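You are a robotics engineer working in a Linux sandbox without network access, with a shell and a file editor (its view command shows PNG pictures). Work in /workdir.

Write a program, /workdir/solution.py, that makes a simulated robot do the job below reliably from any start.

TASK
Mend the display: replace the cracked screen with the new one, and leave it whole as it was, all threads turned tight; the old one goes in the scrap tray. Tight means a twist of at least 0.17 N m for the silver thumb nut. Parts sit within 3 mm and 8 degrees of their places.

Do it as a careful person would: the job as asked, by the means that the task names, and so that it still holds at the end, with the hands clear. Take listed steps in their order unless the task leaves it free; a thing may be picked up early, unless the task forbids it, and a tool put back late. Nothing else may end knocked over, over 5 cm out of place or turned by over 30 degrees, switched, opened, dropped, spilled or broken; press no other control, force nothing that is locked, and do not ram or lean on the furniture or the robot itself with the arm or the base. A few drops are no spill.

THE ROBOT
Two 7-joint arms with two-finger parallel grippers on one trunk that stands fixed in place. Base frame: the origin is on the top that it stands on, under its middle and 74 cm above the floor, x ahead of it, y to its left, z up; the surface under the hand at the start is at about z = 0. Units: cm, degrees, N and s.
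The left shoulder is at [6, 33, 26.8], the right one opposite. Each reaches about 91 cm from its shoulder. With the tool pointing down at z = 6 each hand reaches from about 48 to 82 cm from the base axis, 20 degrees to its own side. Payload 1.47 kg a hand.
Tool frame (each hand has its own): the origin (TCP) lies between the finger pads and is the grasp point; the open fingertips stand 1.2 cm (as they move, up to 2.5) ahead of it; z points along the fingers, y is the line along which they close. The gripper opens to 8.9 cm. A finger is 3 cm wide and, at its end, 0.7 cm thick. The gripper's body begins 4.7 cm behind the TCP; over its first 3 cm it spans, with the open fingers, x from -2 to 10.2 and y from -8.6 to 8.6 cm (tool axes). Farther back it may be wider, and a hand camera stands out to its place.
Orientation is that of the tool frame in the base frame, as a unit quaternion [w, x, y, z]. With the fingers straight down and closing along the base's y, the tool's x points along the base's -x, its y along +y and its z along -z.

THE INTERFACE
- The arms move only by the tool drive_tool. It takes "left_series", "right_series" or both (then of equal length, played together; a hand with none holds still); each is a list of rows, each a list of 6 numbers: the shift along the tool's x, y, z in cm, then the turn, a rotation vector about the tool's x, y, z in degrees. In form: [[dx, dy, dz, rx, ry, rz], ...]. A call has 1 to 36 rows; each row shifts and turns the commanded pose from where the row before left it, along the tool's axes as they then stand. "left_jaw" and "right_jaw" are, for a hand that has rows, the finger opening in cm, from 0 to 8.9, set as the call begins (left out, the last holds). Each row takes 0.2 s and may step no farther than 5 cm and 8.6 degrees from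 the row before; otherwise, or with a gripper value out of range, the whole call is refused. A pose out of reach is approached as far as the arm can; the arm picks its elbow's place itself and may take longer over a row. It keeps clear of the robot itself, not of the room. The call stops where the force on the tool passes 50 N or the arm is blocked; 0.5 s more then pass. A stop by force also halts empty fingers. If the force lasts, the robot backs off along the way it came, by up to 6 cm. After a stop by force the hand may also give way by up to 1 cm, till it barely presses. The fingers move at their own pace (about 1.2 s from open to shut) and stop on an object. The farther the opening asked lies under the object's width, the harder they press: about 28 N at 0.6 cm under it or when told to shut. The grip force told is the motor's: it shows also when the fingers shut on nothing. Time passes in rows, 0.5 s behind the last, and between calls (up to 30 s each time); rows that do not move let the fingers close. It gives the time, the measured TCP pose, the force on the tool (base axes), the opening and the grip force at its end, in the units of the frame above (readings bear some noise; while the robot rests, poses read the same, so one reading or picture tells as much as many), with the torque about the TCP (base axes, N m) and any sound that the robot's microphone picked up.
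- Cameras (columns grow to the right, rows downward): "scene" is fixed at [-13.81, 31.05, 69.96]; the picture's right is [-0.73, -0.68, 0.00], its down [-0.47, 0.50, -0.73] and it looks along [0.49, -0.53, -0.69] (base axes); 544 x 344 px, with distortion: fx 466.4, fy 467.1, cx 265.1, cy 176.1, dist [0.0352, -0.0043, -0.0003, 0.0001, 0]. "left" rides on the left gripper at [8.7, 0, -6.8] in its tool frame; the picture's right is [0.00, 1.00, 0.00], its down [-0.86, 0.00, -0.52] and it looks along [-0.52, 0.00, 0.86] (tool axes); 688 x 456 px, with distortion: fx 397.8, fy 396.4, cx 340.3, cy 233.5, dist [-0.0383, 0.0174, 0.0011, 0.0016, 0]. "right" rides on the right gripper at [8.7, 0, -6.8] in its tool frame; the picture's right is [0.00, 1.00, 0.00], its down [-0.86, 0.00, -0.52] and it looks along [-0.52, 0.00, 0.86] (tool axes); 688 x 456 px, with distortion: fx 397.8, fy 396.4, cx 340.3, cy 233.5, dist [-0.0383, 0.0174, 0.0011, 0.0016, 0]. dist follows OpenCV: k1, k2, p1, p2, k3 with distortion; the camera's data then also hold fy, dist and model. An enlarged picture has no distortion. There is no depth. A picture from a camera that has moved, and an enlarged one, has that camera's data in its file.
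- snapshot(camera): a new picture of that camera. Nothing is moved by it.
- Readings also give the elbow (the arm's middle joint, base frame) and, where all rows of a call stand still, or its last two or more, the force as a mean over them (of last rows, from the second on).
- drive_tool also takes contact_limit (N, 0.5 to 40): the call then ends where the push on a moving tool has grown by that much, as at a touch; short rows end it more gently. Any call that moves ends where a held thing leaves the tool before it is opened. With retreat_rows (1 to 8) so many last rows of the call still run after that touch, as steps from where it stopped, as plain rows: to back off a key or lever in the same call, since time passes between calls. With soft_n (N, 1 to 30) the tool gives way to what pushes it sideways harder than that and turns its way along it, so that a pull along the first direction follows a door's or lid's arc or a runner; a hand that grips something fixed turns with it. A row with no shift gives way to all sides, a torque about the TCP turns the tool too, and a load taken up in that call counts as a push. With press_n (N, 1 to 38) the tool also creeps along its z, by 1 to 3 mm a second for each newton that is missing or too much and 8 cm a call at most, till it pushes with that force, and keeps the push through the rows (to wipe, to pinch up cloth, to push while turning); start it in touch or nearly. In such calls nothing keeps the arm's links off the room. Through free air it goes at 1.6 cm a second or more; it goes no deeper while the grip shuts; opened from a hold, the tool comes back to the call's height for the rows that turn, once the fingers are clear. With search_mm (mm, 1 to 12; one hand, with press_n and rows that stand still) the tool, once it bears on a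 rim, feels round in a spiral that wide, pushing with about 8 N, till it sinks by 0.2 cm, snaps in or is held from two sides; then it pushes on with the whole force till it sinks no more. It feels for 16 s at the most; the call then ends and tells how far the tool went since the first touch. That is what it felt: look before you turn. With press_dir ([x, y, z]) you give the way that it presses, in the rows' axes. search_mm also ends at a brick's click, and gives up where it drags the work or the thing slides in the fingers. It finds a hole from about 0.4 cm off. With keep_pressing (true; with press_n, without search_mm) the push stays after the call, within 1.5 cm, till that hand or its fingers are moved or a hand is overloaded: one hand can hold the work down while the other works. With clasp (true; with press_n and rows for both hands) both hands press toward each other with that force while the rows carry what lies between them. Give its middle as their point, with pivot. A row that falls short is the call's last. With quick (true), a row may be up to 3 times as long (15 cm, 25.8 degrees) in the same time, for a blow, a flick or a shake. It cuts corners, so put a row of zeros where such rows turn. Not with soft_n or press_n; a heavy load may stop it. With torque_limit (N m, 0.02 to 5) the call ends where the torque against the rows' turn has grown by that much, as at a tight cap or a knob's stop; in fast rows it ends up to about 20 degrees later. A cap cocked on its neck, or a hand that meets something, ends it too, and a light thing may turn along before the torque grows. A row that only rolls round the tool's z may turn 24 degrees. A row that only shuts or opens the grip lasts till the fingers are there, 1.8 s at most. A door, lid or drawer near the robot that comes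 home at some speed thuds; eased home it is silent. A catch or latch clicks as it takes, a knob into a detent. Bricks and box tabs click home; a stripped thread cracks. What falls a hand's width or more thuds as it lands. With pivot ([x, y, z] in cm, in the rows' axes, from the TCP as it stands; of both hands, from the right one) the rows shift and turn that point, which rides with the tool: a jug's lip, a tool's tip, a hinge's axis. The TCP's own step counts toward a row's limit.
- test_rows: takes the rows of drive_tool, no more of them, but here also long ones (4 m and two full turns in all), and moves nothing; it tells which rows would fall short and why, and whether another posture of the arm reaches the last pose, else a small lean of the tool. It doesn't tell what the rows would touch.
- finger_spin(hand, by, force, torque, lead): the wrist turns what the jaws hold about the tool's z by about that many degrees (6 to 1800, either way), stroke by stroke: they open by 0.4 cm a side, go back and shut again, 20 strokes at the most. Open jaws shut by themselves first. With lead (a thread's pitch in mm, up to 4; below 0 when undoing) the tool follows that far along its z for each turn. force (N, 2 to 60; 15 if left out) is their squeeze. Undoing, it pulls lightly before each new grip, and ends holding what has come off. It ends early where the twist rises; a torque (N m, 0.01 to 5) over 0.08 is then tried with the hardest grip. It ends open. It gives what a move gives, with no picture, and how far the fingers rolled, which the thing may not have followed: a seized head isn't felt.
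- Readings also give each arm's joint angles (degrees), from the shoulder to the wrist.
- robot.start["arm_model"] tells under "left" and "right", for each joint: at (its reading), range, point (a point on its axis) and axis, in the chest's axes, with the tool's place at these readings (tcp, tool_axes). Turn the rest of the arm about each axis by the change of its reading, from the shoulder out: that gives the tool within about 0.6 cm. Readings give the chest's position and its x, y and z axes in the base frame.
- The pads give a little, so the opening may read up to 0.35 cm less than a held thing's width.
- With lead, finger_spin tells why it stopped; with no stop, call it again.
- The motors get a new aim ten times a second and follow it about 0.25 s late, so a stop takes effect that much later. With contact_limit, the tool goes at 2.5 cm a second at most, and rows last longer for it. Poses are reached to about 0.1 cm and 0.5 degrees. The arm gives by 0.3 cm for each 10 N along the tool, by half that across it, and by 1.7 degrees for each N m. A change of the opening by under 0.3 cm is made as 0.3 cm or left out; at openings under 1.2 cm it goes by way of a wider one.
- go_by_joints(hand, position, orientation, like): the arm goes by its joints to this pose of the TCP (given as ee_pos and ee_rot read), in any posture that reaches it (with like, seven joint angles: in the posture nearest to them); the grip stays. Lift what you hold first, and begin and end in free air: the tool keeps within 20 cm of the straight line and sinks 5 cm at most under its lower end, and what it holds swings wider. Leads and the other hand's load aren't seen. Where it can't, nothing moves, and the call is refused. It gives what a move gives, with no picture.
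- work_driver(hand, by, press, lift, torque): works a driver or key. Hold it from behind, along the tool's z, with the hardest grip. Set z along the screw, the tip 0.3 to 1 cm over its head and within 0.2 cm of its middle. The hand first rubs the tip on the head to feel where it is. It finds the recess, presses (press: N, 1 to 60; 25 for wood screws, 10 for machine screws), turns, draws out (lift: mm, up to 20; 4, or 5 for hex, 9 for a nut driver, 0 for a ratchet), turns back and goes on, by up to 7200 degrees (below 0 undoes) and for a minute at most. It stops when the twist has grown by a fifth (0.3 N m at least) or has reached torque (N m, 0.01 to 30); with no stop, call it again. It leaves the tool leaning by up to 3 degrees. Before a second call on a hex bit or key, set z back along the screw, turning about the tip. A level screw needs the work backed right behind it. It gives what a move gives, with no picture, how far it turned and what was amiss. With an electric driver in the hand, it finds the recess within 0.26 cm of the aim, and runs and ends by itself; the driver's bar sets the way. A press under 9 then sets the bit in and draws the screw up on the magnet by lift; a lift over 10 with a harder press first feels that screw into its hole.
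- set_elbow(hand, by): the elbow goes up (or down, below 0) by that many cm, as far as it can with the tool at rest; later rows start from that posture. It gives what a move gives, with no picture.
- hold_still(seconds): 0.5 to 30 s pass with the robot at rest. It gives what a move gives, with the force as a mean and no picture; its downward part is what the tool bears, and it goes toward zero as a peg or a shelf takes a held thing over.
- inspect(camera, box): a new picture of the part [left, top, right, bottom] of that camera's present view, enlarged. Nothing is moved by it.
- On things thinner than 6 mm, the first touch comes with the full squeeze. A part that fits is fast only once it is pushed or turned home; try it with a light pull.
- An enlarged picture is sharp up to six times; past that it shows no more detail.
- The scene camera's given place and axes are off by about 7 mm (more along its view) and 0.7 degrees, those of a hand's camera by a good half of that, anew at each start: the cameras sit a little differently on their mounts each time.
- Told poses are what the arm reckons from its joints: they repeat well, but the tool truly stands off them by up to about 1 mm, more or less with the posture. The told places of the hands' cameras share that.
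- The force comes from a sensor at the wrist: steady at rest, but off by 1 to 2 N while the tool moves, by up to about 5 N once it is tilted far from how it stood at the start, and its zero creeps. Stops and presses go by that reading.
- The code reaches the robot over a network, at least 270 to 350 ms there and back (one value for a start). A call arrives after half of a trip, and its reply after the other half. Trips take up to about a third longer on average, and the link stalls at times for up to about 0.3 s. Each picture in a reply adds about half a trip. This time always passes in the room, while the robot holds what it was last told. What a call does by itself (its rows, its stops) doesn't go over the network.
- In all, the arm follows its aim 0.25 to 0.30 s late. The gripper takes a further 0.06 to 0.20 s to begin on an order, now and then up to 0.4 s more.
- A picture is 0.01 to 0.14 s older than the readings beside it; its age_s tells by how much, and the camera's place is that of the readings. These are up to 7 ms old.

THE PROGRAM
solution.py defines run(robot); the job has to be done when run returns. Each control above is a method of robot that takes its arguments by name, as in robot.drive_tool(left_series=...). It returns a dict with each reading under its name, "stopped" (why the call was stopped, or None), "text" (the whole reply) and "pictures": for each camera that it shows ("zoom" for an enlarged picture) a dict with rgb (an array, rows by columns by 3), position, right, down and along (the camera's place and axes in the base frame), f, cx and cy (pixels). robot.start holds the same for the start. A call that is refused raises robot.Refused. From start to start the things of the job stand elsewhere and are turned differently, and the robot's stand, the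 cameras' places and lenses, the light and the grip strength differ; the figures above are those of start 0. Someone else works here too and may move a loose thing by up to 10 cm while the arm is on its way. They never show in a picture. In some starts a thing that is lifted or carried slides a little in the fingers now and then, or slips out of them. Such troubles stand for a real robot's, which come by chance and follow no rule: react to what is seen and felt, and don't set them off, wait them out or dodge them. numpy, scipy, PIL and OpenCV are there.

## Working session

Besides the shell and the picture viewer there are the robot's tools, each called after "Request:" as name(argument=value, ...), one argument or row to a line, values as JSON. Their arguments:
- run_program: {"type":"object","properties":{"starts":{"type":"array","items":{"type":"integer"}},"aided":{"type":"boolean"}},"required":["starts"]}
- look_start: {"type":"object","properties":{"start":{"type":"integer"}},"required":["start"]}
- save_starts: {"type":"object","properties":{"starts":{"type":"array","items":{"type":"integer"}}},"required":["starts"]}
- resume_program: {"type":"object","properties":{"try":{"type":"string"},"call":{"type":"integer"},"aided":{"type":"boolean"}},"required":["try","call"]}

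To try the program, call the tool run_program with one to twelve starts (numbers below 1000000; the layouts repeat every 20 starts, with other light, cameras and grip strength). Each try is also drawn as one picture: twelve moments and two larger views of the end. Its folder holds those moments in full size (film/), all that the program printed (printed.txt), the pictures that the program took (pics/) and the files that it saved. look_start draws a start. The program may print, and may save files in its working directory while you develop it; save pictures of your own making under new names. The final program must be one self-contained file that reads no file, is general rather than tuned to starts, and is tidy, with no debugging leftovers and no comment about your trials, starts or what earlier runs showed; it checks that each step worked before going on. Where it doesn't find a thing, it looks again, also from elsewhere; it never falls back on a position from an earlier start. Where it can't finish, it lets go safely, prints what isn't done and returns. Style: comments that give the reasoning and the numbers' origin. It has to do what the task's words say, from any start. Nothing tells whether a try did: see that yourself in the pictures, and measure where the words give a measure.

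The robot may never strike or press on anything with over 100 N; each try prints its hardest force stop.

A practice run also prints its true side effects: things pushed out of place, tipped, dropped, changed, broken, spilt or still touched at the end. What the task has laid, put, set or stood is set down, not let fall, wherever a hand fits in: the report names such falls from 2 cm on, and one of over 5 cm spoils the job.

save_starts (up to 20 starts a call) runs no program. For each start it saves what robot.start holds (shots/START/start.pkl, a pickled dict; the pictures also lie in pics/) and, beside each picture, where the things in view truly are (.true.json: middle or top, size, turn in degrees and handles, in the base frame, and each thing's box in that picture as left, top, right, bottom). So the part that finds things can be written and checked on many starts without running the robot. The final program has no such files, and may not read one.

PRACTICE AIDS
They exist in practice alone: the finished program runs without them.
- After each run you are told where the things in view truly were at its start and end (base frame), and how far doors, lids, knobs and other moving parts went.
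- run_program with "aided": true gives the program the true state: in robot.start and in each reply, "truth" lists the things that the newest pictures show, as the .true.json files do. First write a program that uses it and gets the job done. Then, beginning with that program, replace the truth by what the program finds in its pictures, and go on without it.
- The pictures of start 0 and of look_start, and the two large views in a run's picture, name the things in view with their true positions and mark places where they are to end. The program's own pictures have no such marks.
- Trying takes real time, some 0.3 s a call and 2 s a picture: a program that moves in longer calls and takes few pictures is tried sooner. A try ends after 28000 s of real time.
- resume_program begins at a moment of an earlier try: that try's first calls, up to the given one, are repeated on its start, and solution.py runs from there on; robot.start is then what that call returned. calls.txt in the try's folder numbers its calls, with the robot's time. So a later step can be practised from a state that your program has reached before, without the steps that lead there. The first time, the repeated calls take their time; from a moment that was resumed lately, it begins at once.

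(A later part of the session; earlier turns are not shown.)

```bash
cd /workdir/w; sed -n 305,548p p4_job.py
```

```text
            x = first - np.copysign(step, first)
            slot = shifted(self.rack, [x, 0, RAIL_TOP, 90])
            if abs(x) < 9.2 and (part is self.new or has_room(part, slot, relief)):
                self.parking[part] = slot
        # Inside the tray's walls, screen and open fingers have 2 cm to spare along it and 1 cm across.
        spots = [shifted(self.tray, [x, y, TRAY_FLOOR]) for y in (0, -0.9, 0.9) for x in (0, -1.8, 1.8)]
        spots = [(arm, spot) for arm in (self.left, self.right) for spot in spots if self.in_reach(arm, spot)]
        if not spots:
            raise GiveUp("neither arm reaches the tray")
        self.scrap_arm, self.scrap_spot = spots[0]
        # Other places lie beside the display, on the side away from the robot and off the plates' way.
        if self.scrap_arm is self.right:
            self.parking[self.old] = self.bare_spot(self.old, relief, [-6.5, -9.5], self.left, self.right)
        for part in (self.window, self.bezel, *self.nuts):
            if part not in self.parking:
                self.parking[part] = self.bare_spot(part, relief, [part.seat[0], -8], self.left)

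    @staticmethod
    def in_reach(arm, pose):
        return all(arm.reaches(np.array([*pose[:2], z]), down(pose[3])) for z in (3, HOVER))

    def bare_spot(self, part, relief, wish, *arms):
        """Takes the pose nearest to wish (along and across the display) where the overview shows
        bare table for the part and for the fingers beside it."""
        room = lattice((-part.length / 2 - 1, part.length / 2 + 1), (-part.width / 2 - 1.8, part.width / 2 + 1.8), 0)
        table = self.overview.maps(3)[View.BINS + TABLE]
        for offset in sorted(lattice((-12, 12), (-12, 12), 0, 0.5), key=np.linalg.norm):
            pose = shifted(self.display, offset + [*wish, 0])
            points = to_base(pose, room)
            if (not relief.under(points).any() and View.sample(table, self.overview.project(points)).min() > 0.5
                    and has_room(part, pose, relief) and all(self.in_reach(arm, pose) for arm in arms)):
                relief.add_part(part, pose)
                return pose
        raise GiveUp(f"there is no room to put the {part.name} down")

    # ------------------------------------------------------------ finding parts

    def on_studs(self, part):
        off = to_own(self.display, part.pose[:3]) - part.seat
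        square = part.is_nut or abs(wrap(part.pose[3] - self.display[3], 180)) < 3
        return np.hypot(off[0], off[1]) < 0.45 and square and tilt(part.pose) == 0

    def recognise(self, arm, part):
        """Looks whether a level part is still about where it was, and notes its exact pose."""
        play = 0.3 if self.on_studs(part) else 1.0
        pose, match = locate([arm.look()], part.shape, part.pose, [play, play, 0, 0 if part.is_nut else 7 * play, 0, 0])
        if match >= part.shape.sure:
            part.pose = pose
        return match >= part.shape.sure

    def check_unmoved(self, arm, part):
        """A leaning part, or one that was just seen from several sides, gains nothing from one more picture."""
        if tilt(part.pose) == 0 and not self.recognise(arm, part) and not part.just_sought:
            raise Trouble("it is not where it was")

    def confirm(self, arm, part, goal):
        """Sees that a part lies at goal: from above or, where that leaves a doubt, from several sides."""
        part.pose = flat(*part.pose[:2], goal[2], part.pose[3])
        if not self.recognise(arm, part):
            self.seek(arm, part)
        if apart(part.pose, goal) > 1.5 or abs(part.pose[2] - goal[2]) > 0.25 or tilt(part.pose) > 0:
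            raise Trouble("it does not lie where it was put")

    def settler(self, part, *ignored):
        """For search: lets poses of the part sink onto the bench, and tells which would stay so,
        being borne on every side of the middle. A stud may bear a plate or go through it."""
        bench, with_studs = self.relief(part, *ignored, studs=False), self.relief(part, *ignored)
        hull = np.float32(part.hull())
        twins = [other.pose for other in self.parts if other is not part and other.shape is part.shape]

        def settle(poses):
            heights, stay = [], []
            for batch in np.array_split(poses, len(poses) // 1000 + 1):
                lean, turn = (np.float32(frame(batch * keep).swapaxes(1, 2)) for keep in ([0] * 4 + [1, 1], [1] * 4 + [0, 0]))
                leaning = hull @ lean
                points = leaning @ turn + np.float32(batch[:, None, :3] * [1, 1, 0])
                heights.append(-bench.gap(points))
                borne = points[..., 2] + heights[-1][:, None] - with_studs.under(points) < 0.6
                off = leaning - leaning.mean(1, keepdims=True)
                stay.append(np.all([(borne & (side * off[..., k] > -0.3)).any(1) for k in (0, 1) for side in (-1, 1)], 0))
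            alone = [np.hypot(*(poses[:, :2] - twin[:2]).T) > 1.5 for twin in twins]
            return np.concatenate(heights), np.all([np.concatenate(stay), *alone], 0)

        return settle

    def whereabouts(self, part, wide):
        """Where a lost part may be, as (guess, spread, settle) for search: level and up to 12 cm off,
        leaning on something near where it fell, or hanging on the studs."""
        last, settle = flat(*part.pose[:4]), self.settler(part)
        hanging = (STUD_TOP - part.seat[2]) / 2
        on_studs = shifted(self.display, np.add(part.seat, [0, 0, hanging]))
        if part.is_nut:
            return [(last, [12, 12, 0, 0, 0, 0], settle), (on_studs, [0.3, 0.3, hanging, 0, 0, 0], None),
                    (last + [0, 0, 0, 0, 0, 90], [12 if wide else 7] * 2 + [0, 180, 0, 90], settle)]
        any_yaw = 180 if part.shape is SCREEN else 90
        on_studs[3] = last[3] - wrap(last[3] - self.display[3], 180)
        # A plate that lies level where a nut stood has pushed that nut away.
        return [(last, [12, 12, 0, any_yaw, 0, 0], self.settler(part, *self.nuts)),
                (on_studs, [2, 2, hanging + 0.2, 20, 8, 12], None),
                (last, [10, 10, 0, any_yaw, 35, 60] if wide else [6, 6, 0, 35, 35, 60], settle)]

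    def look_round(self, arm, point, height):
        """Views from several sides. Ahead of the display the hand keeps its back to the robot, for the leaflet's sake."""
        ahead = arm is self.left and point[0] > self.display[0] + 6
        return arm.look_round(point, height, (-20, 35, 90) if ahead else (20, 90, 145, 200))

    def seek(self, arm, part):
        """Finds a part that has been moved or has fallen, however it lies: first from high up, then from close by.
        A match that is only just sure stands unless a wider search finds a better one."""
        shape = TUMBLED_NUT if part.is_nut else part.shape
        close = [0.6, 0.6, 0.6, 40, 25, 25] if part.is_nut else [0.6, 0.6, 0.6, 5, 5, 10]
        results = [(part.pose, 0.0)]
        for height, wide in ((18, False), (24, True), (15, True)):
            views = self.look_round(arm, part.pose, height)
            found = [locate(views, shape, *place) for place in self.whereabouts(part, wide)] if views else []
            for pose, match in sorted(found, key=lambda result: -result[1])[:2]:
                views = self.look_round(arm, pose, HOVER) if match >= shape.sure - 0.15 else []
                # From afar it is hard to tell on which side of a nut's head its hub is.
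                guesses = [pose, np.r_[to_base(pose, [0, 0, 2]), pose[3:] + [0, 0, 180]]][:1 + part.is_nut]
                results += [locate(views, shape, guess, close) for guess in guesses if views]
                pose, match = max(results, key=lambda result: result[1])
                if match >= shape.sure + 0.12:
                    break
            pose, match = max(results, key=lambda result: result[1])
            if match >= shape.sure + 0.12 * (not wide):
                part.pose, part.just_sought = self.levelled(part, pose), True
                return
        raise GiveUp(f"the {part.name} was not found")

    def check_nuts_near(self, arm, part):
        """A plate that fell or was dragged may have pushed a waiting nut aside, or may hide it."""
        for nut in self.nuts:
            if not part.is_nut and not self.on_studs(nut) and apart(nut.pose, part.pose) < 9:
                arm.hover([*nut.pose[:2], HOVER], down(self.display[3]), 8.9)
                if tilt(nut.pose) > 0 or not self.recognise(arm, nut):
                    with contextlib.suppress(GiveUp):
                        self.seek(arm, nut)
                nut.just_sought = False

    def levelled(self, part, pose):
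        """A pose that is level within the camera's error is taken as level, and as resting on what is under it."""
        off = to_own(self.display, pose[:3]) - part.seat
        if part is self.window and np.hypot(*off[:2]) < 0.6 and off[2] < 0.35 and tilt(pose) < 8:
            # In its seat the screen's edges blur the window's, so the error is far greater there.
            return shifted(self.display, [*part.seat, 180 * (abs(wrap(pose[3] - self.display[3])) > 90)])
        if tilt(pose) > (12 if part.is_nut else 2):
            return pose
        pose = flat(*pose[:3], self.display[3] if part.is_nut else pose[3])
        floor = self.settler(part, *self.nuts)(pose[None])[0][0]
        pose[2] = floor if abs(pose[2] - floor) < 0.2 else pose[2]
        return pose

    def find_studs(self, arm, opening=7.0):
        """Measures the studs anew: the case has 1 mm of play in its jig and a hole has as little."""
        arm.hover([*self.display[:2], HOVER], down(self.display[3]), opening)
        for _ in range(2):
            pose, match = locate([arm.look()], STUDS, self.display, [0.25, 0.25, 0, 2, 0, 0])
            if match >= STUDS.sure:
                self.display = pose
                return

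    # ------------------------------------------------------------ taking, carrying and setting down

    def attitudes(self, part):
        """The tool axes with which a part can be gripped."""
        if not part.is_nut:
            return [frame(part.pose) @ down(turn) for turn in (0, 180)]
        if tilt(part.pose) == 0:
            return [down(self.display[3] + turn) for turn in range(-120, 180, 15)]
        # The fingers must close across a fallen nut's axis.
        axis = frame(part.pose)[:, 2]
        toward = np.degrees(np.arctan2(axis[1], axis[0]))
        yaws = range(-30, 270, 30) if slant(axis) > 168 else (toward, toward + 180)
        return [down(yaw, lean) for yaw in yaws for lean in LEANS[:-1]]

    def plan_grip(self, arm, part, goal):
        """The best grip (place, axes) that leaves the hand 1 mm clear of all around, there and at goal,
        or None. A deep grip outlasts a slide in the fingers, and one at the middle hangs level."""
        relief, hand = self.relief(part), hand_points(part.width)
        middle = to_base(part.pose, [0, 0, part.height - part.rim / 2])
        stations = (0, -0.4, 0.4, -0.9, 0.9) if part.is_nut else (0, -1.5, 1.5, -3, 3, -4.5, 4.5)
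        overlaps = np.arange(1.35, 0.34, -0.1) if part.is_nut else np.arange(part.rim + 0.65, 0.24, -0.05)
        chance = np.random.default_rng(self.attempt)    # so that a grip that has failed is not tried for ever
        options = []
        for axes, along in itertools.product(self.attitudes(part), stations):
            for overlap in overlaps:
                place = middle + axes @ [along, 0, overlap - part.rim / 2 - fingertip(part.width)]
                points = place + hand @ axes.T
                if (all(relief.gap(points - back * axes[:, 2]) > 0.09 for back in (0, 1, 2, 4))
                        and (part.is_nut or relief.gap(to_base(goal, to_own(part.pose, points))) > 0.14)):
                    cost = 0.15 * abs(along) - overlap + abs(heading(axes) - self.display[3]) / 200
                    if part.is_nut and tilt(part.pose) > 0:
                        cost += min(landing_cost(part, place, axes, lean) for lean in LEANS)
                    options.append((cost + 0.15 * max(self.attempt - 2, 0) * chance.random(), place, axes))
        return arm.cheapest(options)

    def take(self, arm, part, goal):
        """Grips a part so that it can be set down at goal. One that lies badly is first put right."""
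        opening, loose = part.width + 2 * SLACK, not self.on_studs(part)
        if part.is_nut and not loose:
            return self.unscrew(arm, part)
        if not loose:
            # The studs show more sharply than a plate on them does.
            self.find_studs(arm, opening)
            part.pose = flat(*self.display[:2], part.pose[2], part.pose[3] - wrap(part.pose[3] - self.display[3], 180))
        grip = self.plan_grip(arm, part, goal)
        if grip is None:
            self.drag(arm, part)
            raise Trouble("there was no room for the fingers")
        place, axes = to_own(part.pose, grip[0]), frame(part.pose).T @ grip[1]

        def approach(back):
            return to_base(part.pose, place - back * axes[:, 2]), frame(part.pose) @ axes

        if loose:
            arm.hover([*approach(5)[0][:2], HOVER], down(heading(grip[1])), opening)
            self.check_unmoved(arm, part)
        arm.follow(line((arm.place, arm.axes), approach(5), 3) + line(approach(5), approach(2), 1.5))
        if loose:
            self.check_unmoved(arm, part)
            arm.move(*approach(2))
        part.just_sought = False
        if arm.move(*approach(0), step=0.5, contact_limit=6):
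            raise Trouble("the fingers met something")
        arm.grip(part.width - SQUEEZE)
        if abs(arm.opening() - part.width) > 0.25:
            raise Trouble("the fingers did not close on it")
        part.note_grip(arm, part.pose)
        if part.is_nut and tilt(part.pose) > 0:
            self.stand_up(arm, part)
            raise Trouble("it had fallen over")

    def stand_up(self, arm, nut):
        """Sets a fallen nut down with the hand leaning so as to leave it as upright as can be. From under
        38 degrees it falls onto its hub; one that was upside down comes to lie on its side first."""
        costs = {lean: landing_cost(nut, *arm.measured(), lean) for lean in LEANS}
        head, spot = nut.in_hand[0] + nut.in_hand[1][:, 2], self.parking[nut]
        nut.in_hand = head + [0, 0, 1.3], FLIP    # it travels like a ball under the upright hand
        self.carry(arm, nut, spot)
        relief, hand = self.relief(nut), hand_points(nut.width)
        options = []
        for yaw, lean in itertools.product(range(0, 241, 20), LEANS):
            axes = down(yaw, lean)
            place = spot[:3] + 2.2 * UP - axes @ head
```

```bash
cd /workdir/w; cat p3_arm.py p2_shapes.py p9_debug.py
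```

```text
# ---------------------------------------------------------------- the arms

FLIP = np.diag([-1.0, 1.0, -1.0])    # a hand that takes a thing from above, in that thing's axes
STILL = [0.0] * 6


class Trouble(Exception):
    """A step went wrong in a way that a new attempt may put right."""


class GiveUp(Exception):
    """The job can't be finished."""


def down(yaw, lean=0.0):
    """Tool axes with the fingers down and the hand's camera looking toward yaw; lean lifts the camera's side."""
    return frame(np.array([0, 0, 0, yaw, lean, 0])) @ FLIP


def heading(axes):
    """The yaw of tool axes. The wrist turns from -60 to 300 degrees, and not across that seam."""
    return 120 + wrap(np.degrees(np.arctan2(-axes[0, 1], axes[1, 1])) - 120)


def turn_between(a, b):
    """The rotation vector from axes a to axes b, in a's axes and in degrees."""
    return Rotation.from_matrix(a.T @ b).as_rotvec(degrees=True)


class Arm:
    """One arm. Rows are relative, so it keeps track of the pose that it has commanded."""

    def __init__(self, robot, hand, swivel):
        self.robot, self.hand = robot, hand
        self.swivel = swivel    # the third joint's angle that keeps the elbow up and out of the way
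        self.model = {key: np.array(value) for key, value in robot.start["arm_model"][hand].items()}
        self.reply, self.ended = robot.start, None    # the last readings, and why the last rows ended early
        self.place, self.axes = self.measured()
        self.lens = Lens()

    def read(self, name):
        return np.array(self.reply[f"{self.hand}_{name}"], float)

    def measured(self):
        return self.read("ee_pos"), Rotation.from_quat(np.roll(self.read("ee_rot"), -1)).as_matrix()

    def opening(self):
        return float(self.read("grip_width"))

    def look(self):
        picture = self.robot.snapshot(camera=self.hand)["pictures"][self.hand]
        return View(picture, *self.measured(), self.opening(), self.lens)

    def forward(self, joints):
        """The tool's place and axes at these joint angles."""
        turns = Rotation.from_rotvec(self.model["axis"] * (joints - self.model["at"])[:, None], degrees=True)
        place, axes = self.model["tcp"], self.model["tool_axes"].T
        for point, turn in zip(self.model["point"][::-1], turns.as_matrix()[::-1]):
            place, axes = point + turn @ (place - point), turn @ axes
        chest = np.array(self.robot.start["chest axes"]).T
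        return self.robot.start["chest position"] + chest @ place, chest @ axes

    def joints_for(self, place, axes):
        """Joint angles for a pose with the elbow up, or None where that is out of reach."""
        def miss(joints):
            at, facing = self.forward(joints)
            return np.r_[at - place, turn_between(facing, axes), joints[2] - self.swivel]

        low, high = (self.model["range"] + [2, -2]).T
        # The first and the last joint both turn about the vertical, and the arms mirror each other.
        guess = self.read("joint angles")
        guess[6] = guess[0] + (heading(axes) - 180) * (1 if self.hand == "left" else -1)
        fit = least_squares(miss, np.clip(guess, low + 1, high - 1), bounds=(low, high))
        return fit.x if np.abs(fit.fun).max() < 0.05 else None

    def reaches(self, place, axes):
        """Whether the pose is in reach with 1 cm to spare, since a stretched arm follows badly."""
        return self.joints_for(place + self.outward(place), axes) is not None

    def cheapest(self, options):
        """Of options (cost, place, axes), the pose of the cheapest that is in reach, or None."""
        poses = (option[1:] for option in sorted(options, key=lambda option: option[0]))
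        return next((pose for pose in itertools.islice(poses, 300) if self.reaches(*pose)), None)

    def outward(self, place):
        away = (place - self.model["point"][0]) * [1, 1, 0]
        return away / np.linalg.norm(away)

    def swing(self, joints, place=None, axes=None):
        """Goes by the joints, through free air, to their pose or to the given one in that posture."""
        if place is None:
            place, axes = self.forward(np.array(joints))
        self.reply = self.robot.go_by_joints(
            hand=self.hand, position=place.tolist(), like=[float(angle) for angle in joints],
            orientation=np.roll(Rotation.from_matrix(axes).as_quat(), 1).tolist())
        self.place, self.axes = place, axes

    def drive(self, rows, jaw=None, **options):
        """Plays rows and tells whether a touch or a twist ended them early."""
        options[f"{self.hand}_series"] = np.asarray(rows, float).tolist()
        if jaw is not None:
            options[f"{self.hand}_jaw"] = float(jaw)
        self.reply = self.robot.drive_tool(**options)
        stopped = self.ended = self.reply["stopped"]
        for row in rows:
            self.place = self.place + self.axes @ row[:3]
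            self.axes = self.axes @ Rotation.from_rotvec(row[3:], degrees=True).as_matrix()
        if stopped:
            # The hand gives way for a moment after a stop; where it comes to rest is the new command.
            self.reply = self.robot.drive_tool(**{f"{self.hand}_series": [STILL] * 2})
        # Poses are reached to 0.1 cm and 0.5 degrees. A greater miss means the command has changed.
        place, axes = self.measured()
        miss, twist = np.abs(place - self.place), np.linalg.norm(turn_between(axes, self.axes))
        self.place = np.where(miss > (0.07 if stopped else [0.25, 0.25, 0.1]), place, self.place)
        self.axes = axes if twist > 0.8 else self.axes
        if stopped and "left the tool" in stopped:
            raise Trouble("it slipped out of the fingers")
        if stopped and not {"contact_limit", "torque_limit", "press_n"} & set(options):
            raise Trouble(stopped)
        if not stopped and "press_n" not in options and (miss.max() > 0.8 or twist > 5):
            raise Trouble("the arm fell short of its aim")
        return bool(stopped)

    def follow(self, poses, jaw=None, **options):
        """Drives through poses (place, axes) that lie one row apart."""
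        poses = [(self.place, self.axes)] + list(poses)
        rows = [np.r_[a.T @ (q - p), turn_between(a, b)] for (p, a), (q, b) in zip(poses, poses[1:])]
        return any(self.drive(rows[first:first + 36], jaw, **options) for first in range(0, len(rows), 36))

    def move(self, place, axes=None, jaw=None, step=3.0, **options):
        """Goes straight to a pose, by step cm and at most 7 degrees a row."""
        axes = self.axes if axes is None else axes
        return self.follow(line((self.place, self.axes), (np.array(place, float), axes), step), jaw, **options)

    def rise(self, height):
        if self.place[2] < height - 0.3:
            self.move([*self.place[:2], height])

    def hover(self, place, axes, jaw=None):
        """Goes up and over to a pose above everything on the bench, and lifts the elbow if it has sagged."""
        place = np.array(place, float)
        self.rise(min(place[2], HOVER))
        self.move(place, axes, jaw)
        if abs(self.read("joint angles")[2] - self.swivel) > 5:
            joints = self.joints_for(place, axes)
            if joints is not None:
                self.swing(joints, place, axes)

    def look_round(self, point, height, yaws):
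        """Views of a point from several sides, from as near to it as the arm reaches."""
        views = []
        for axes in map(down, yaws):
            # The camera looks 31 degrees ahead, so from high up it stands back to keep the point in the middle.
            place = np.array([*point[:2], height]) + axes[:, 0] * 0.5 * (height - HOVER)
            places = [at for at in (place - back * self.outward(place) for back in (0, 3, 6, 9)) if self.reaches(at, axes)]
            try:
                if places:
                    self.hover(places[0], axes, 8.9)
                    views.append(self.look())
            except Trouble:
                continue
        return views

    def grip(self, opening):
        self.drive([STILL], opening)

    def weight(self):
        """The downward force on the tool at rest."""
        self.drive([STILL] * 4)
        return -self.read("mean force")[2]

    def spin(self, degrees, sink=0.0, jaw=None, **options):
        """Sets the fingers, then rolls about them (clockwise from above) while sinking by so many cm."""
        count = int(np.ceil(max(abs(degrees), 1) / 24))
        rows = [STILL] * (jaw is not None) + [[0, 0, sink / count, 0, 0, degrees / count]] * count
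        return self.drive(rows, jaw, **options)

    def free_roll(self):
        """How far the hand can roll back and on from here, in whole steps of 15 degrees."""
        limits = []
        for way in (-1, 1):
            count = int((150 + way * self.read("joint angles")[6]) // 15)
            rows = [[0, 0, 0, 0, 0, 15 * way]] * (count + 1)
            short = re.search(r"fall short: row (\d+)", self.robot.test_rows(**{f"{self.hand}_series": rows})["text"])
            limits.append(15 * way * (min(count, int(short.group(1)) - 2) if short else count))
        return limits


def line(start, end, step):
    """Poses (place, axes) along a straight way, step cm and at most 7 degrees apart."""
    shift, yaw = end[0] - start[0], heading(end[1]) - heading(start[1])
    lean = turn_between(frame(flat(0, 0, 0, yaw)) @ start[1], end[1])
    count = int(np.ceil(max(np.linalg.norm(shift) / step, (abs(yaw) + np.linalg.norm(lean)) / 7, 1)))
    return [(start[0] + part * shift,
             frame(flat(0, 0, 0, part * yaw)) @ start[1] @ Rotation.from_rotvec(part * lean, degrees=True).as_matrix())
            for part in np.arange(1, count + 1) / count]


# ---------------------------------------------------------------- the things
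# Sizes in cm, measured on the things themselves in rectified pictures.

STUD_X, STUD_TOP = 5.6, 5.1


def nut_shape():
    # A twelve-sided nut, 2.4 across its corners and 2.32 across its flats.
    shape = Shape(2.32, 2.32, 1.5, sure=0.85).ring(0, 1.185, 1.5, count=36).ring(0, 0.32, 1.5, shade=1)
    return shape.paint(LIGHT, (-0.6, 0.6), (-0.6, 0.6), 1.5)


class TumbledNut(Shape):
    """The nut from any side: a head of 2.4 by 1.0 on a hub of 1.4 by 0.5. It is nearly round,
    so its outline turns with the eye and changes only with the eye's height."""

    def __init__(self):
        super().__init__(2.32, 2.32, 1.5, sure=0.7)

        def arc(radius, z, span, count):
            turn = np.radians(np.linspace(-span, span, count))
            return [(radius * c, radius * s, z, -s, c, 0) for c, s in zip(np.cos(turn), np.sin(turn))]

        def flanks(radius, *heights):
            return [(0.07 * radius, side * radius, z, 0, 0, 1) for side in (-1, 1) for z in heights]

        head, hub = flanks(1.18, 0.7, 0.85, 1.0, 1.15, 1.3), flanks(0.7, 0.12, 0.25, 0.38)
        above = arc(1.18, 1.5, 172, 24) + arc(0.32, 1.5, 160, 9) + arc(1.18, 0.5, 75, 12) + head
        below = arc(1.18, 0.5, 130, 17) + arc(0.32, 0, 160, 9) + arc(1.18, 1.5, 75, 12) + head
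        outlines = below + arc(0.7, 0, 167, 14) + hub, above + arc(0.7, 0, 70, 7) + hub, above
        self.outlines = np.array([np.resize(outline, (68, 6)) for outline in outlines])
        self.edges = np.zeros((68, 7))
        self.paint(LIGHT, (-0.55, 0.55), (-0.55, 0.55), 1.0)

    def outline(self, eye, pick=slice(None)):
        # From more than 25 degrees above, the head hides the hub.
        band = np.digitize(np.degrees(np.arctan2(eye[..., 2] - 1.0, np.hypot(eye[..., 0], eye[..., 1]))), [0, 25])
        toward = np.degrees(np.arctan2(eye[..., 1], eye[..., 0]))[..., None] * [0, 0, 0, 1, 0, 0]
        edges, turn = self.outlines[band][..., pick, :], frame(toward).swapaxes(-1, -2)
        return edges[..., :3] @ turn, edges[..., 3:] @ turn


def bezel_shape():
    shape = Shape(13.2, 6.0, 0.8, sure=0.6).box(-6.6, 6.6, -3, 3, 0.8, wall=0.8, shade=1)
    shape.box(-3.2, 3.2, -2.3, 2.3, 0.8, wall=0.8, hollow=True, count=12)
    shape.ring(-STUD_X, 0.35, 0.8).ring(STUD_X, 0.35, 0.8)
    return shape.paint(DARK, (-6.1, -5, -3.8, 3.8, 5, 6.1), (-2.4, -1.5, 1.5, 2.4), 0.8)


def window_shape():
    shape = Shape(13.0, 5.6, 0.4, sure=0.58).box(-6.5, 6.5, -2.8, 2.8, 0.4, wall=0.4, count=30)
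    shape.ring(-STUD_X, 0.35, 0.4).ring(STUD_X, 0.35, 0.4)
    for colour, x, y in ((GREENISH, 6.1, 2.4), (PLAIN, 7.0, 3.3)):
        shape.paint(colour, np.linspace(-5, 5, 6), (-y, y), 0.4).paint(colour, (-x, x), (-1.5, 1.5), 0.4)
    return shape.paint(GREENISH, np.linspace(-4.5, 4.5, 6), (-1, 1), 0.4)


def screen_shape():
    # The slot for the board's plug and the orange flex beside it lie at the screen's -x end.
    # Its frame's sides and bevel mirror the table, so only the top face counts.
    shape = Shape(12.8, 5.2, 0.8, sure=0.75).box(-6.39, 6.39, -2.58, 2.58, 0.8)
    shape.box(-3.3, 3.3, -2.4, 2.4, 0.8, shade=1, sides="xX", count=16)
    shape.box(-4.65, -3.8, -1.8, 0.2, 0.8, shade=1, sides="x", count=6)
    shape.ring(-STUD_X, 0.37, 0.8, count=8).ring(STUD_X, 0.37, 0.8, count=8)
    shape.paint(LIGHT, (-5.6, 4, 5.6), (-1.6, 1.6), 0.8).paint(DARK, (-2.5, 0), (-1.5, 1.5), 0.8)
    return shape.paint(WARM, (-3.53,), (-1.5, -1, -0.5, 0), 0.8)


def studs_shape():
    # Studs 0.6 thick with a tip of 0.4; only the 0.9 cm that stays clear of the bezel is used.
    shape = Shape(2 * STUD_X, 2 * STUD_X, STUD_TOP, sure=0.6)
    for x in (-STUD_X, STUD_X):
        shape.ring(x, 0.2, STUD_TOP)
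        for z in (4.4, 4.6, 4.8):
            shape.box(x - 0.05, x + 0.05, -0.3, 0.3, z, sides="yY", count=2)
    return shape


def closed_shape():
    """The display with both nuts on. Their tops are the sharpest marks on the bench."""
    shape = Shape(13.2, 6.0, 5.7, sure=0.7)
    for x in (-STUD_X, STUD_X):
        shape.ring(x, 1.185, 5.7, count=36).paint(LIGHT, (x - 0.6, x + 0.6), (-0.5, 0.5), 5.7)
    shape.box(-3.2, 3.2, -2.3, 2.3, 4.2, count=6).paint(DARK, (-6, -4, 4, 6), (-2.3, 2.3), 4.2)
    return shape.paint(TABLE, (-11, 11), (-3, 3), 0).paint(TABLE, (-5, 5), (-8, 8), 0)


def rack_shape():
    shape = Shape(20, 10, 1.2, sure=0.6).box(-10, 10, -5, 5, 0.3, wall=0.3, shade=-1)
    for y in (-3.6, 3.6):
        shape.box(-10, 10, y - 0.4, y + 0.4, 1.2, sides="yY", count=12)
    return shape.paint(LIGHT, (-9.5, -2, 2, 6, 9), (-3.6, 0, 3.6), 0.8).paint(TABLE, (-1, 4, 9), (-7, 7), 0)


def tray_shape():
    shape = Shape(19, 12, 2.2, sure=0.6).box(-9.5, 9.5, -6, 6, 2.2, wall=2.2)
    return shape.paint(WARM, (-9, -4, 4, 9), (-5.6, 5.6), 2.2)


NUT, BEZEL, WINDOW, SCREEN = nut_shape(), bezel_shape(), window_shape(), screen_shape()
STUDS, CLOSED, RACK, TRAY = studs_shape(), closed_shape(), rack_shape(), tray_shape()
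TUMBLED_NUT = TumbledNut()


# ======== development hook
import json, time, pickle, sys, traceback
np.set_printoptions(precision=2, suppress=True, linewidth=200)
LOG = []; CALLS = [0]; NOW = [0.0]; TRUTH = [None]; JOB = [None]
_look, _locate, _run = Arm.look, locate, run
NAMES = {id(v): k for k, v in globals().items() if isinstance(v, Shape)}
def look(self):
    v = _look(self); p, a = self.measured(); v.number = len(LOG)
    LOG.append(dict(tag=sys._getframe(1).f_code.co_name + '<' + sys._getframe(2).f_code.co_name, hand=self.hand, t=NOW[0], p=p.tolist(), q=self.read('ee_rot').tolist(), w=self.opening(), truth=TRUTH[0], found=[], error=self.lens.error.tolist(), call=CALLS[0]))
    return v
Arm.look = look
def locate(views, shape, guess, spread, *a, **k):
    t = time.time(); pose, q = _locate(views, shape, guess, spread, *a, **k); t = time.time() - t
    n = getattr(views[-1], 'number', -1); name = NAMES.get(id(shape), '?')
    print('    #%d %s %s %s q%.2f%s%s' % (n, sys._getframe(1).f_code.co_name, name, pose, q, ' LOW' * int(q < shape.sure), ' %.0fs' % t if t > 2 else ''))
    if n >= 0: LOG[n]['found'].append((name, pose.tolist(), float(q)))
    return pose, q
def _trace(cls, name, show=lambda self, r: ''):
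    f = getattr(cls, name)
    def g(self, *a, **k):
        r = f(self, *a, **k); print('  t%.0f c%d %s %s %s' % (NOW[0], CALLS[0], name, ' '.join(x.name for x in a if isinstance(x, Part)), show(self, r))); return r
    setattr(cls, name, g)
for _n in ('lay', 'fit', 'screw_on', 'unscrew', 'survey', 'stand_up', 'drag'): _trace(Job, _n)
_trace(Job, 'find_leaflet', lambda s, r: r[np.int32(1000 + 10 * (s.display[1] + np.array([-13, -6, 0, 6, 13, 19.5, 22])))] - s.display[0])
_trace(Job, 'tighten', lambda s, r: ' '.join('%.0f' % (100 * x) for x in TQ[-16:]))
_trace(Job, 'lower', lambda s, r: '%.2f' % r); _trace(Job, 'calibrate', lambda s, r: '%s %s %s' % (r, s.left.lens.error, s.right.lens.error))
_trace(Job, 'plan_places', lambda s, r: '%s %s %s' % (s.scrap_arm.hand, s.scrap_spot[:4], [to_own(s.display, p[:3]) for p in s.parking.values()]))
_ng = Part.note_grip
def ng(s, arm, pose):
    _ng(s, arm, pose); print('  t%.0f c%d grip %s %s h%.0f l%.0f F%s w%.2f' % (NOW[0], CALLS[0], s.name, s.in_hand[0], heading(arm.axes), np.degrees(np.arcsin(arm.axes[2, 0])), arm.read('wrist_force'), arm.opening()))
Part.note_grip = ng
def true_of(part):
    key = {'first nut': 'nut', 'second nut': 'nut', 'new screen': 'new', 'cracked screen': 'cracked'}.get(part.name, part.name)
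    c = [t for t in TRUTH[0] or [] if key in t['name'] and 'centre' in t and 'punch' not in t['name']]
    mid = to_base(part.pose, [0, 0, part.height / 2])
    c.sort(key=lambda t: apart(t['centre'], mid))
    return 'EST %s yaw %.0f tilt %.0f' % (mid, part.pose[3], tilt(part.pose)) + (' TRUE %s yaw %s tilt %s' % (c[0]['centre'], c[0]['yaw'], c[0].get('tilt')) if c else '')
_seek = Job.seek
def seek(s, arm, part):
    import copy
    STATES.append(dict(view=len(LOG), call=CALLS[0], part=part.name, hand=arm.hand, poses={p.name: p.pose.tolist() for p in s.parts}, parking={p.name: v.tolist() for p, v in getattr(s, 'parking', {}).items()}, leaflet=np.round(s.leaflet, 1).tolist(), slot_turned=bool(getattr(s, 'slot_turned', False)), **{k: getattr(s, k).tolist() for k in ('display', 'jig', 'rack', 'tray')}))
    try: _seek(s, arm, part)
    finally: print('  t%.0f c%d SOUGHT %s %s' % (NOW[0], CALLS[0], part.name, true_of(part)))
Job.seek = seek
STATES = []
RNG = [None]; DROPS = [0]
_carry, _follow = Job.carry, Arm.follow
def carry(s, arm, part, goal):
    rng = RNG[0]
    if DROPS[0] < MAX_DROPS and rng.random() < DROP.get(part.name.split()[-1], 0):
        n = [0]; in_lift = rng.random() < 0.15
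        def follow(self, poses, jaw=None, **o):
            mine = sys._getframe(1).f_code.co_name == 'carry'
            if mine or in_lift:
                k = rng.uniform(0.15, len(poses)); i = int(k); poses = [(self.place, self.axes)] + list(poses)
                end = poses[i][0] + (k - i) * (poses[i + 1][0] - poses[i][0]), poses[i][1]
                _follow(self, poses[1:i + 1] + [end]); DROPS[0] += 1
                ahead = poses[i + 1][0] - poses[i][0]
                try: _follow(self, [(end[0] + 0.7 * j * ahead * [1, 1, 0], end[1]) for j in (1, 2)], part.width + 1.2)
                except Trouble: pass
                print('  DROPPED', part.name, 'at', part.held_pose(*end)); arm.grip(part.width - SQUEEZE)
                raise Trouble('dropped on purpose')
            return _follow(self, poses, jaw, **o)
        Arm.follow = follow
    try: _carry(s, arm, part, goal)
    finally: Arm.follow = _follow
Job.carry = carry
_weight = Arm.weight
def weight(s):
    w = _weight(s); print('      weight %.2f z%.2f F%s' % (w, s.place[2], s.read('mean force'))); return w
Arm.weight = weight
_release = Job.release
def release(s, arm, part):
    if part.in_hand is not None and (slant(-arm.axes[:, 2]) > 3 or sys._getframe(1).f_code.co_name == 'stand_up'):
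        print('      release at', arm.place, 'h%.0f l%.0f' % (heading(arm.axes), np.degrees(np.arcsin(arm.axes[2, 0]))), arm.ended, arm.read('wrist_force'))
    _release(s, arm, part)
Job.release = release
TQ = []
class Spy:
    def __init__(s, r): s._r = r; s.start = r.start; s.Refused = r.Refused
    def __getattr__(s, n):
        def f(**k):
            CALLS[0] += 1
            try: r = getattr(s._r, n)(**k)
            except s.Refused as e: print('    REFUSED', n, e); raise
            NOW[0] = r.get('t', NOW[0])
            if n == 'snapshot': TRUTH[0] = r.get('truth')
            if n == 'drive_tool':
                if k.get('left_series', [[0] * 6])[0][5] == 3: TQ.append(r['left_wrist_torque'][2])
                ex = [l for l in r['text'].split('\n') if not l.startswith(('left_', 'right_', 'chest', 't:', 'right joints allow', 'left joints allow')) and 'changed by as much' not in l]
                if ex: print('    !! t%.0f c%d' % (NOW[0], CALLS[0]), ' '.join(ex)[:230])
            return r
        return f
_init = Job.__init__
def init(self, robot): _init(self, robot); JOB[0] = self
Job.__init__ = init
def run(robot):
    t = time.time()
    RNG[0] = np.random.default_rng([SEED, int(np.asarray(robot.start['pictures']['scene']['rgb']).sum())])
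    try: _run(Spy(robot))
    except Exception: traceback.print_exc(file=sys.stdout)
    j = JOB[0]
    json.dump(dict(log=LOG, states=STATES, lens={a.hand: [a.lens.error.tolist(), None if a.lens.table_tone is None else a.lens.table_tone.tolist(), float(a.lens.table_level or 0)] for a in (j.left, j.right)}), open('log2.json', 'w'))
    print('real %.0f robot %.0f' % (time.time() - t, NOW[0])); print(' ' * 3100 + '.')
_ways = Job.ways_out
def ways(s, part):
    for w in _ways(s, part): print('    way_out', w); yield w
Job.ways_out = ways
```

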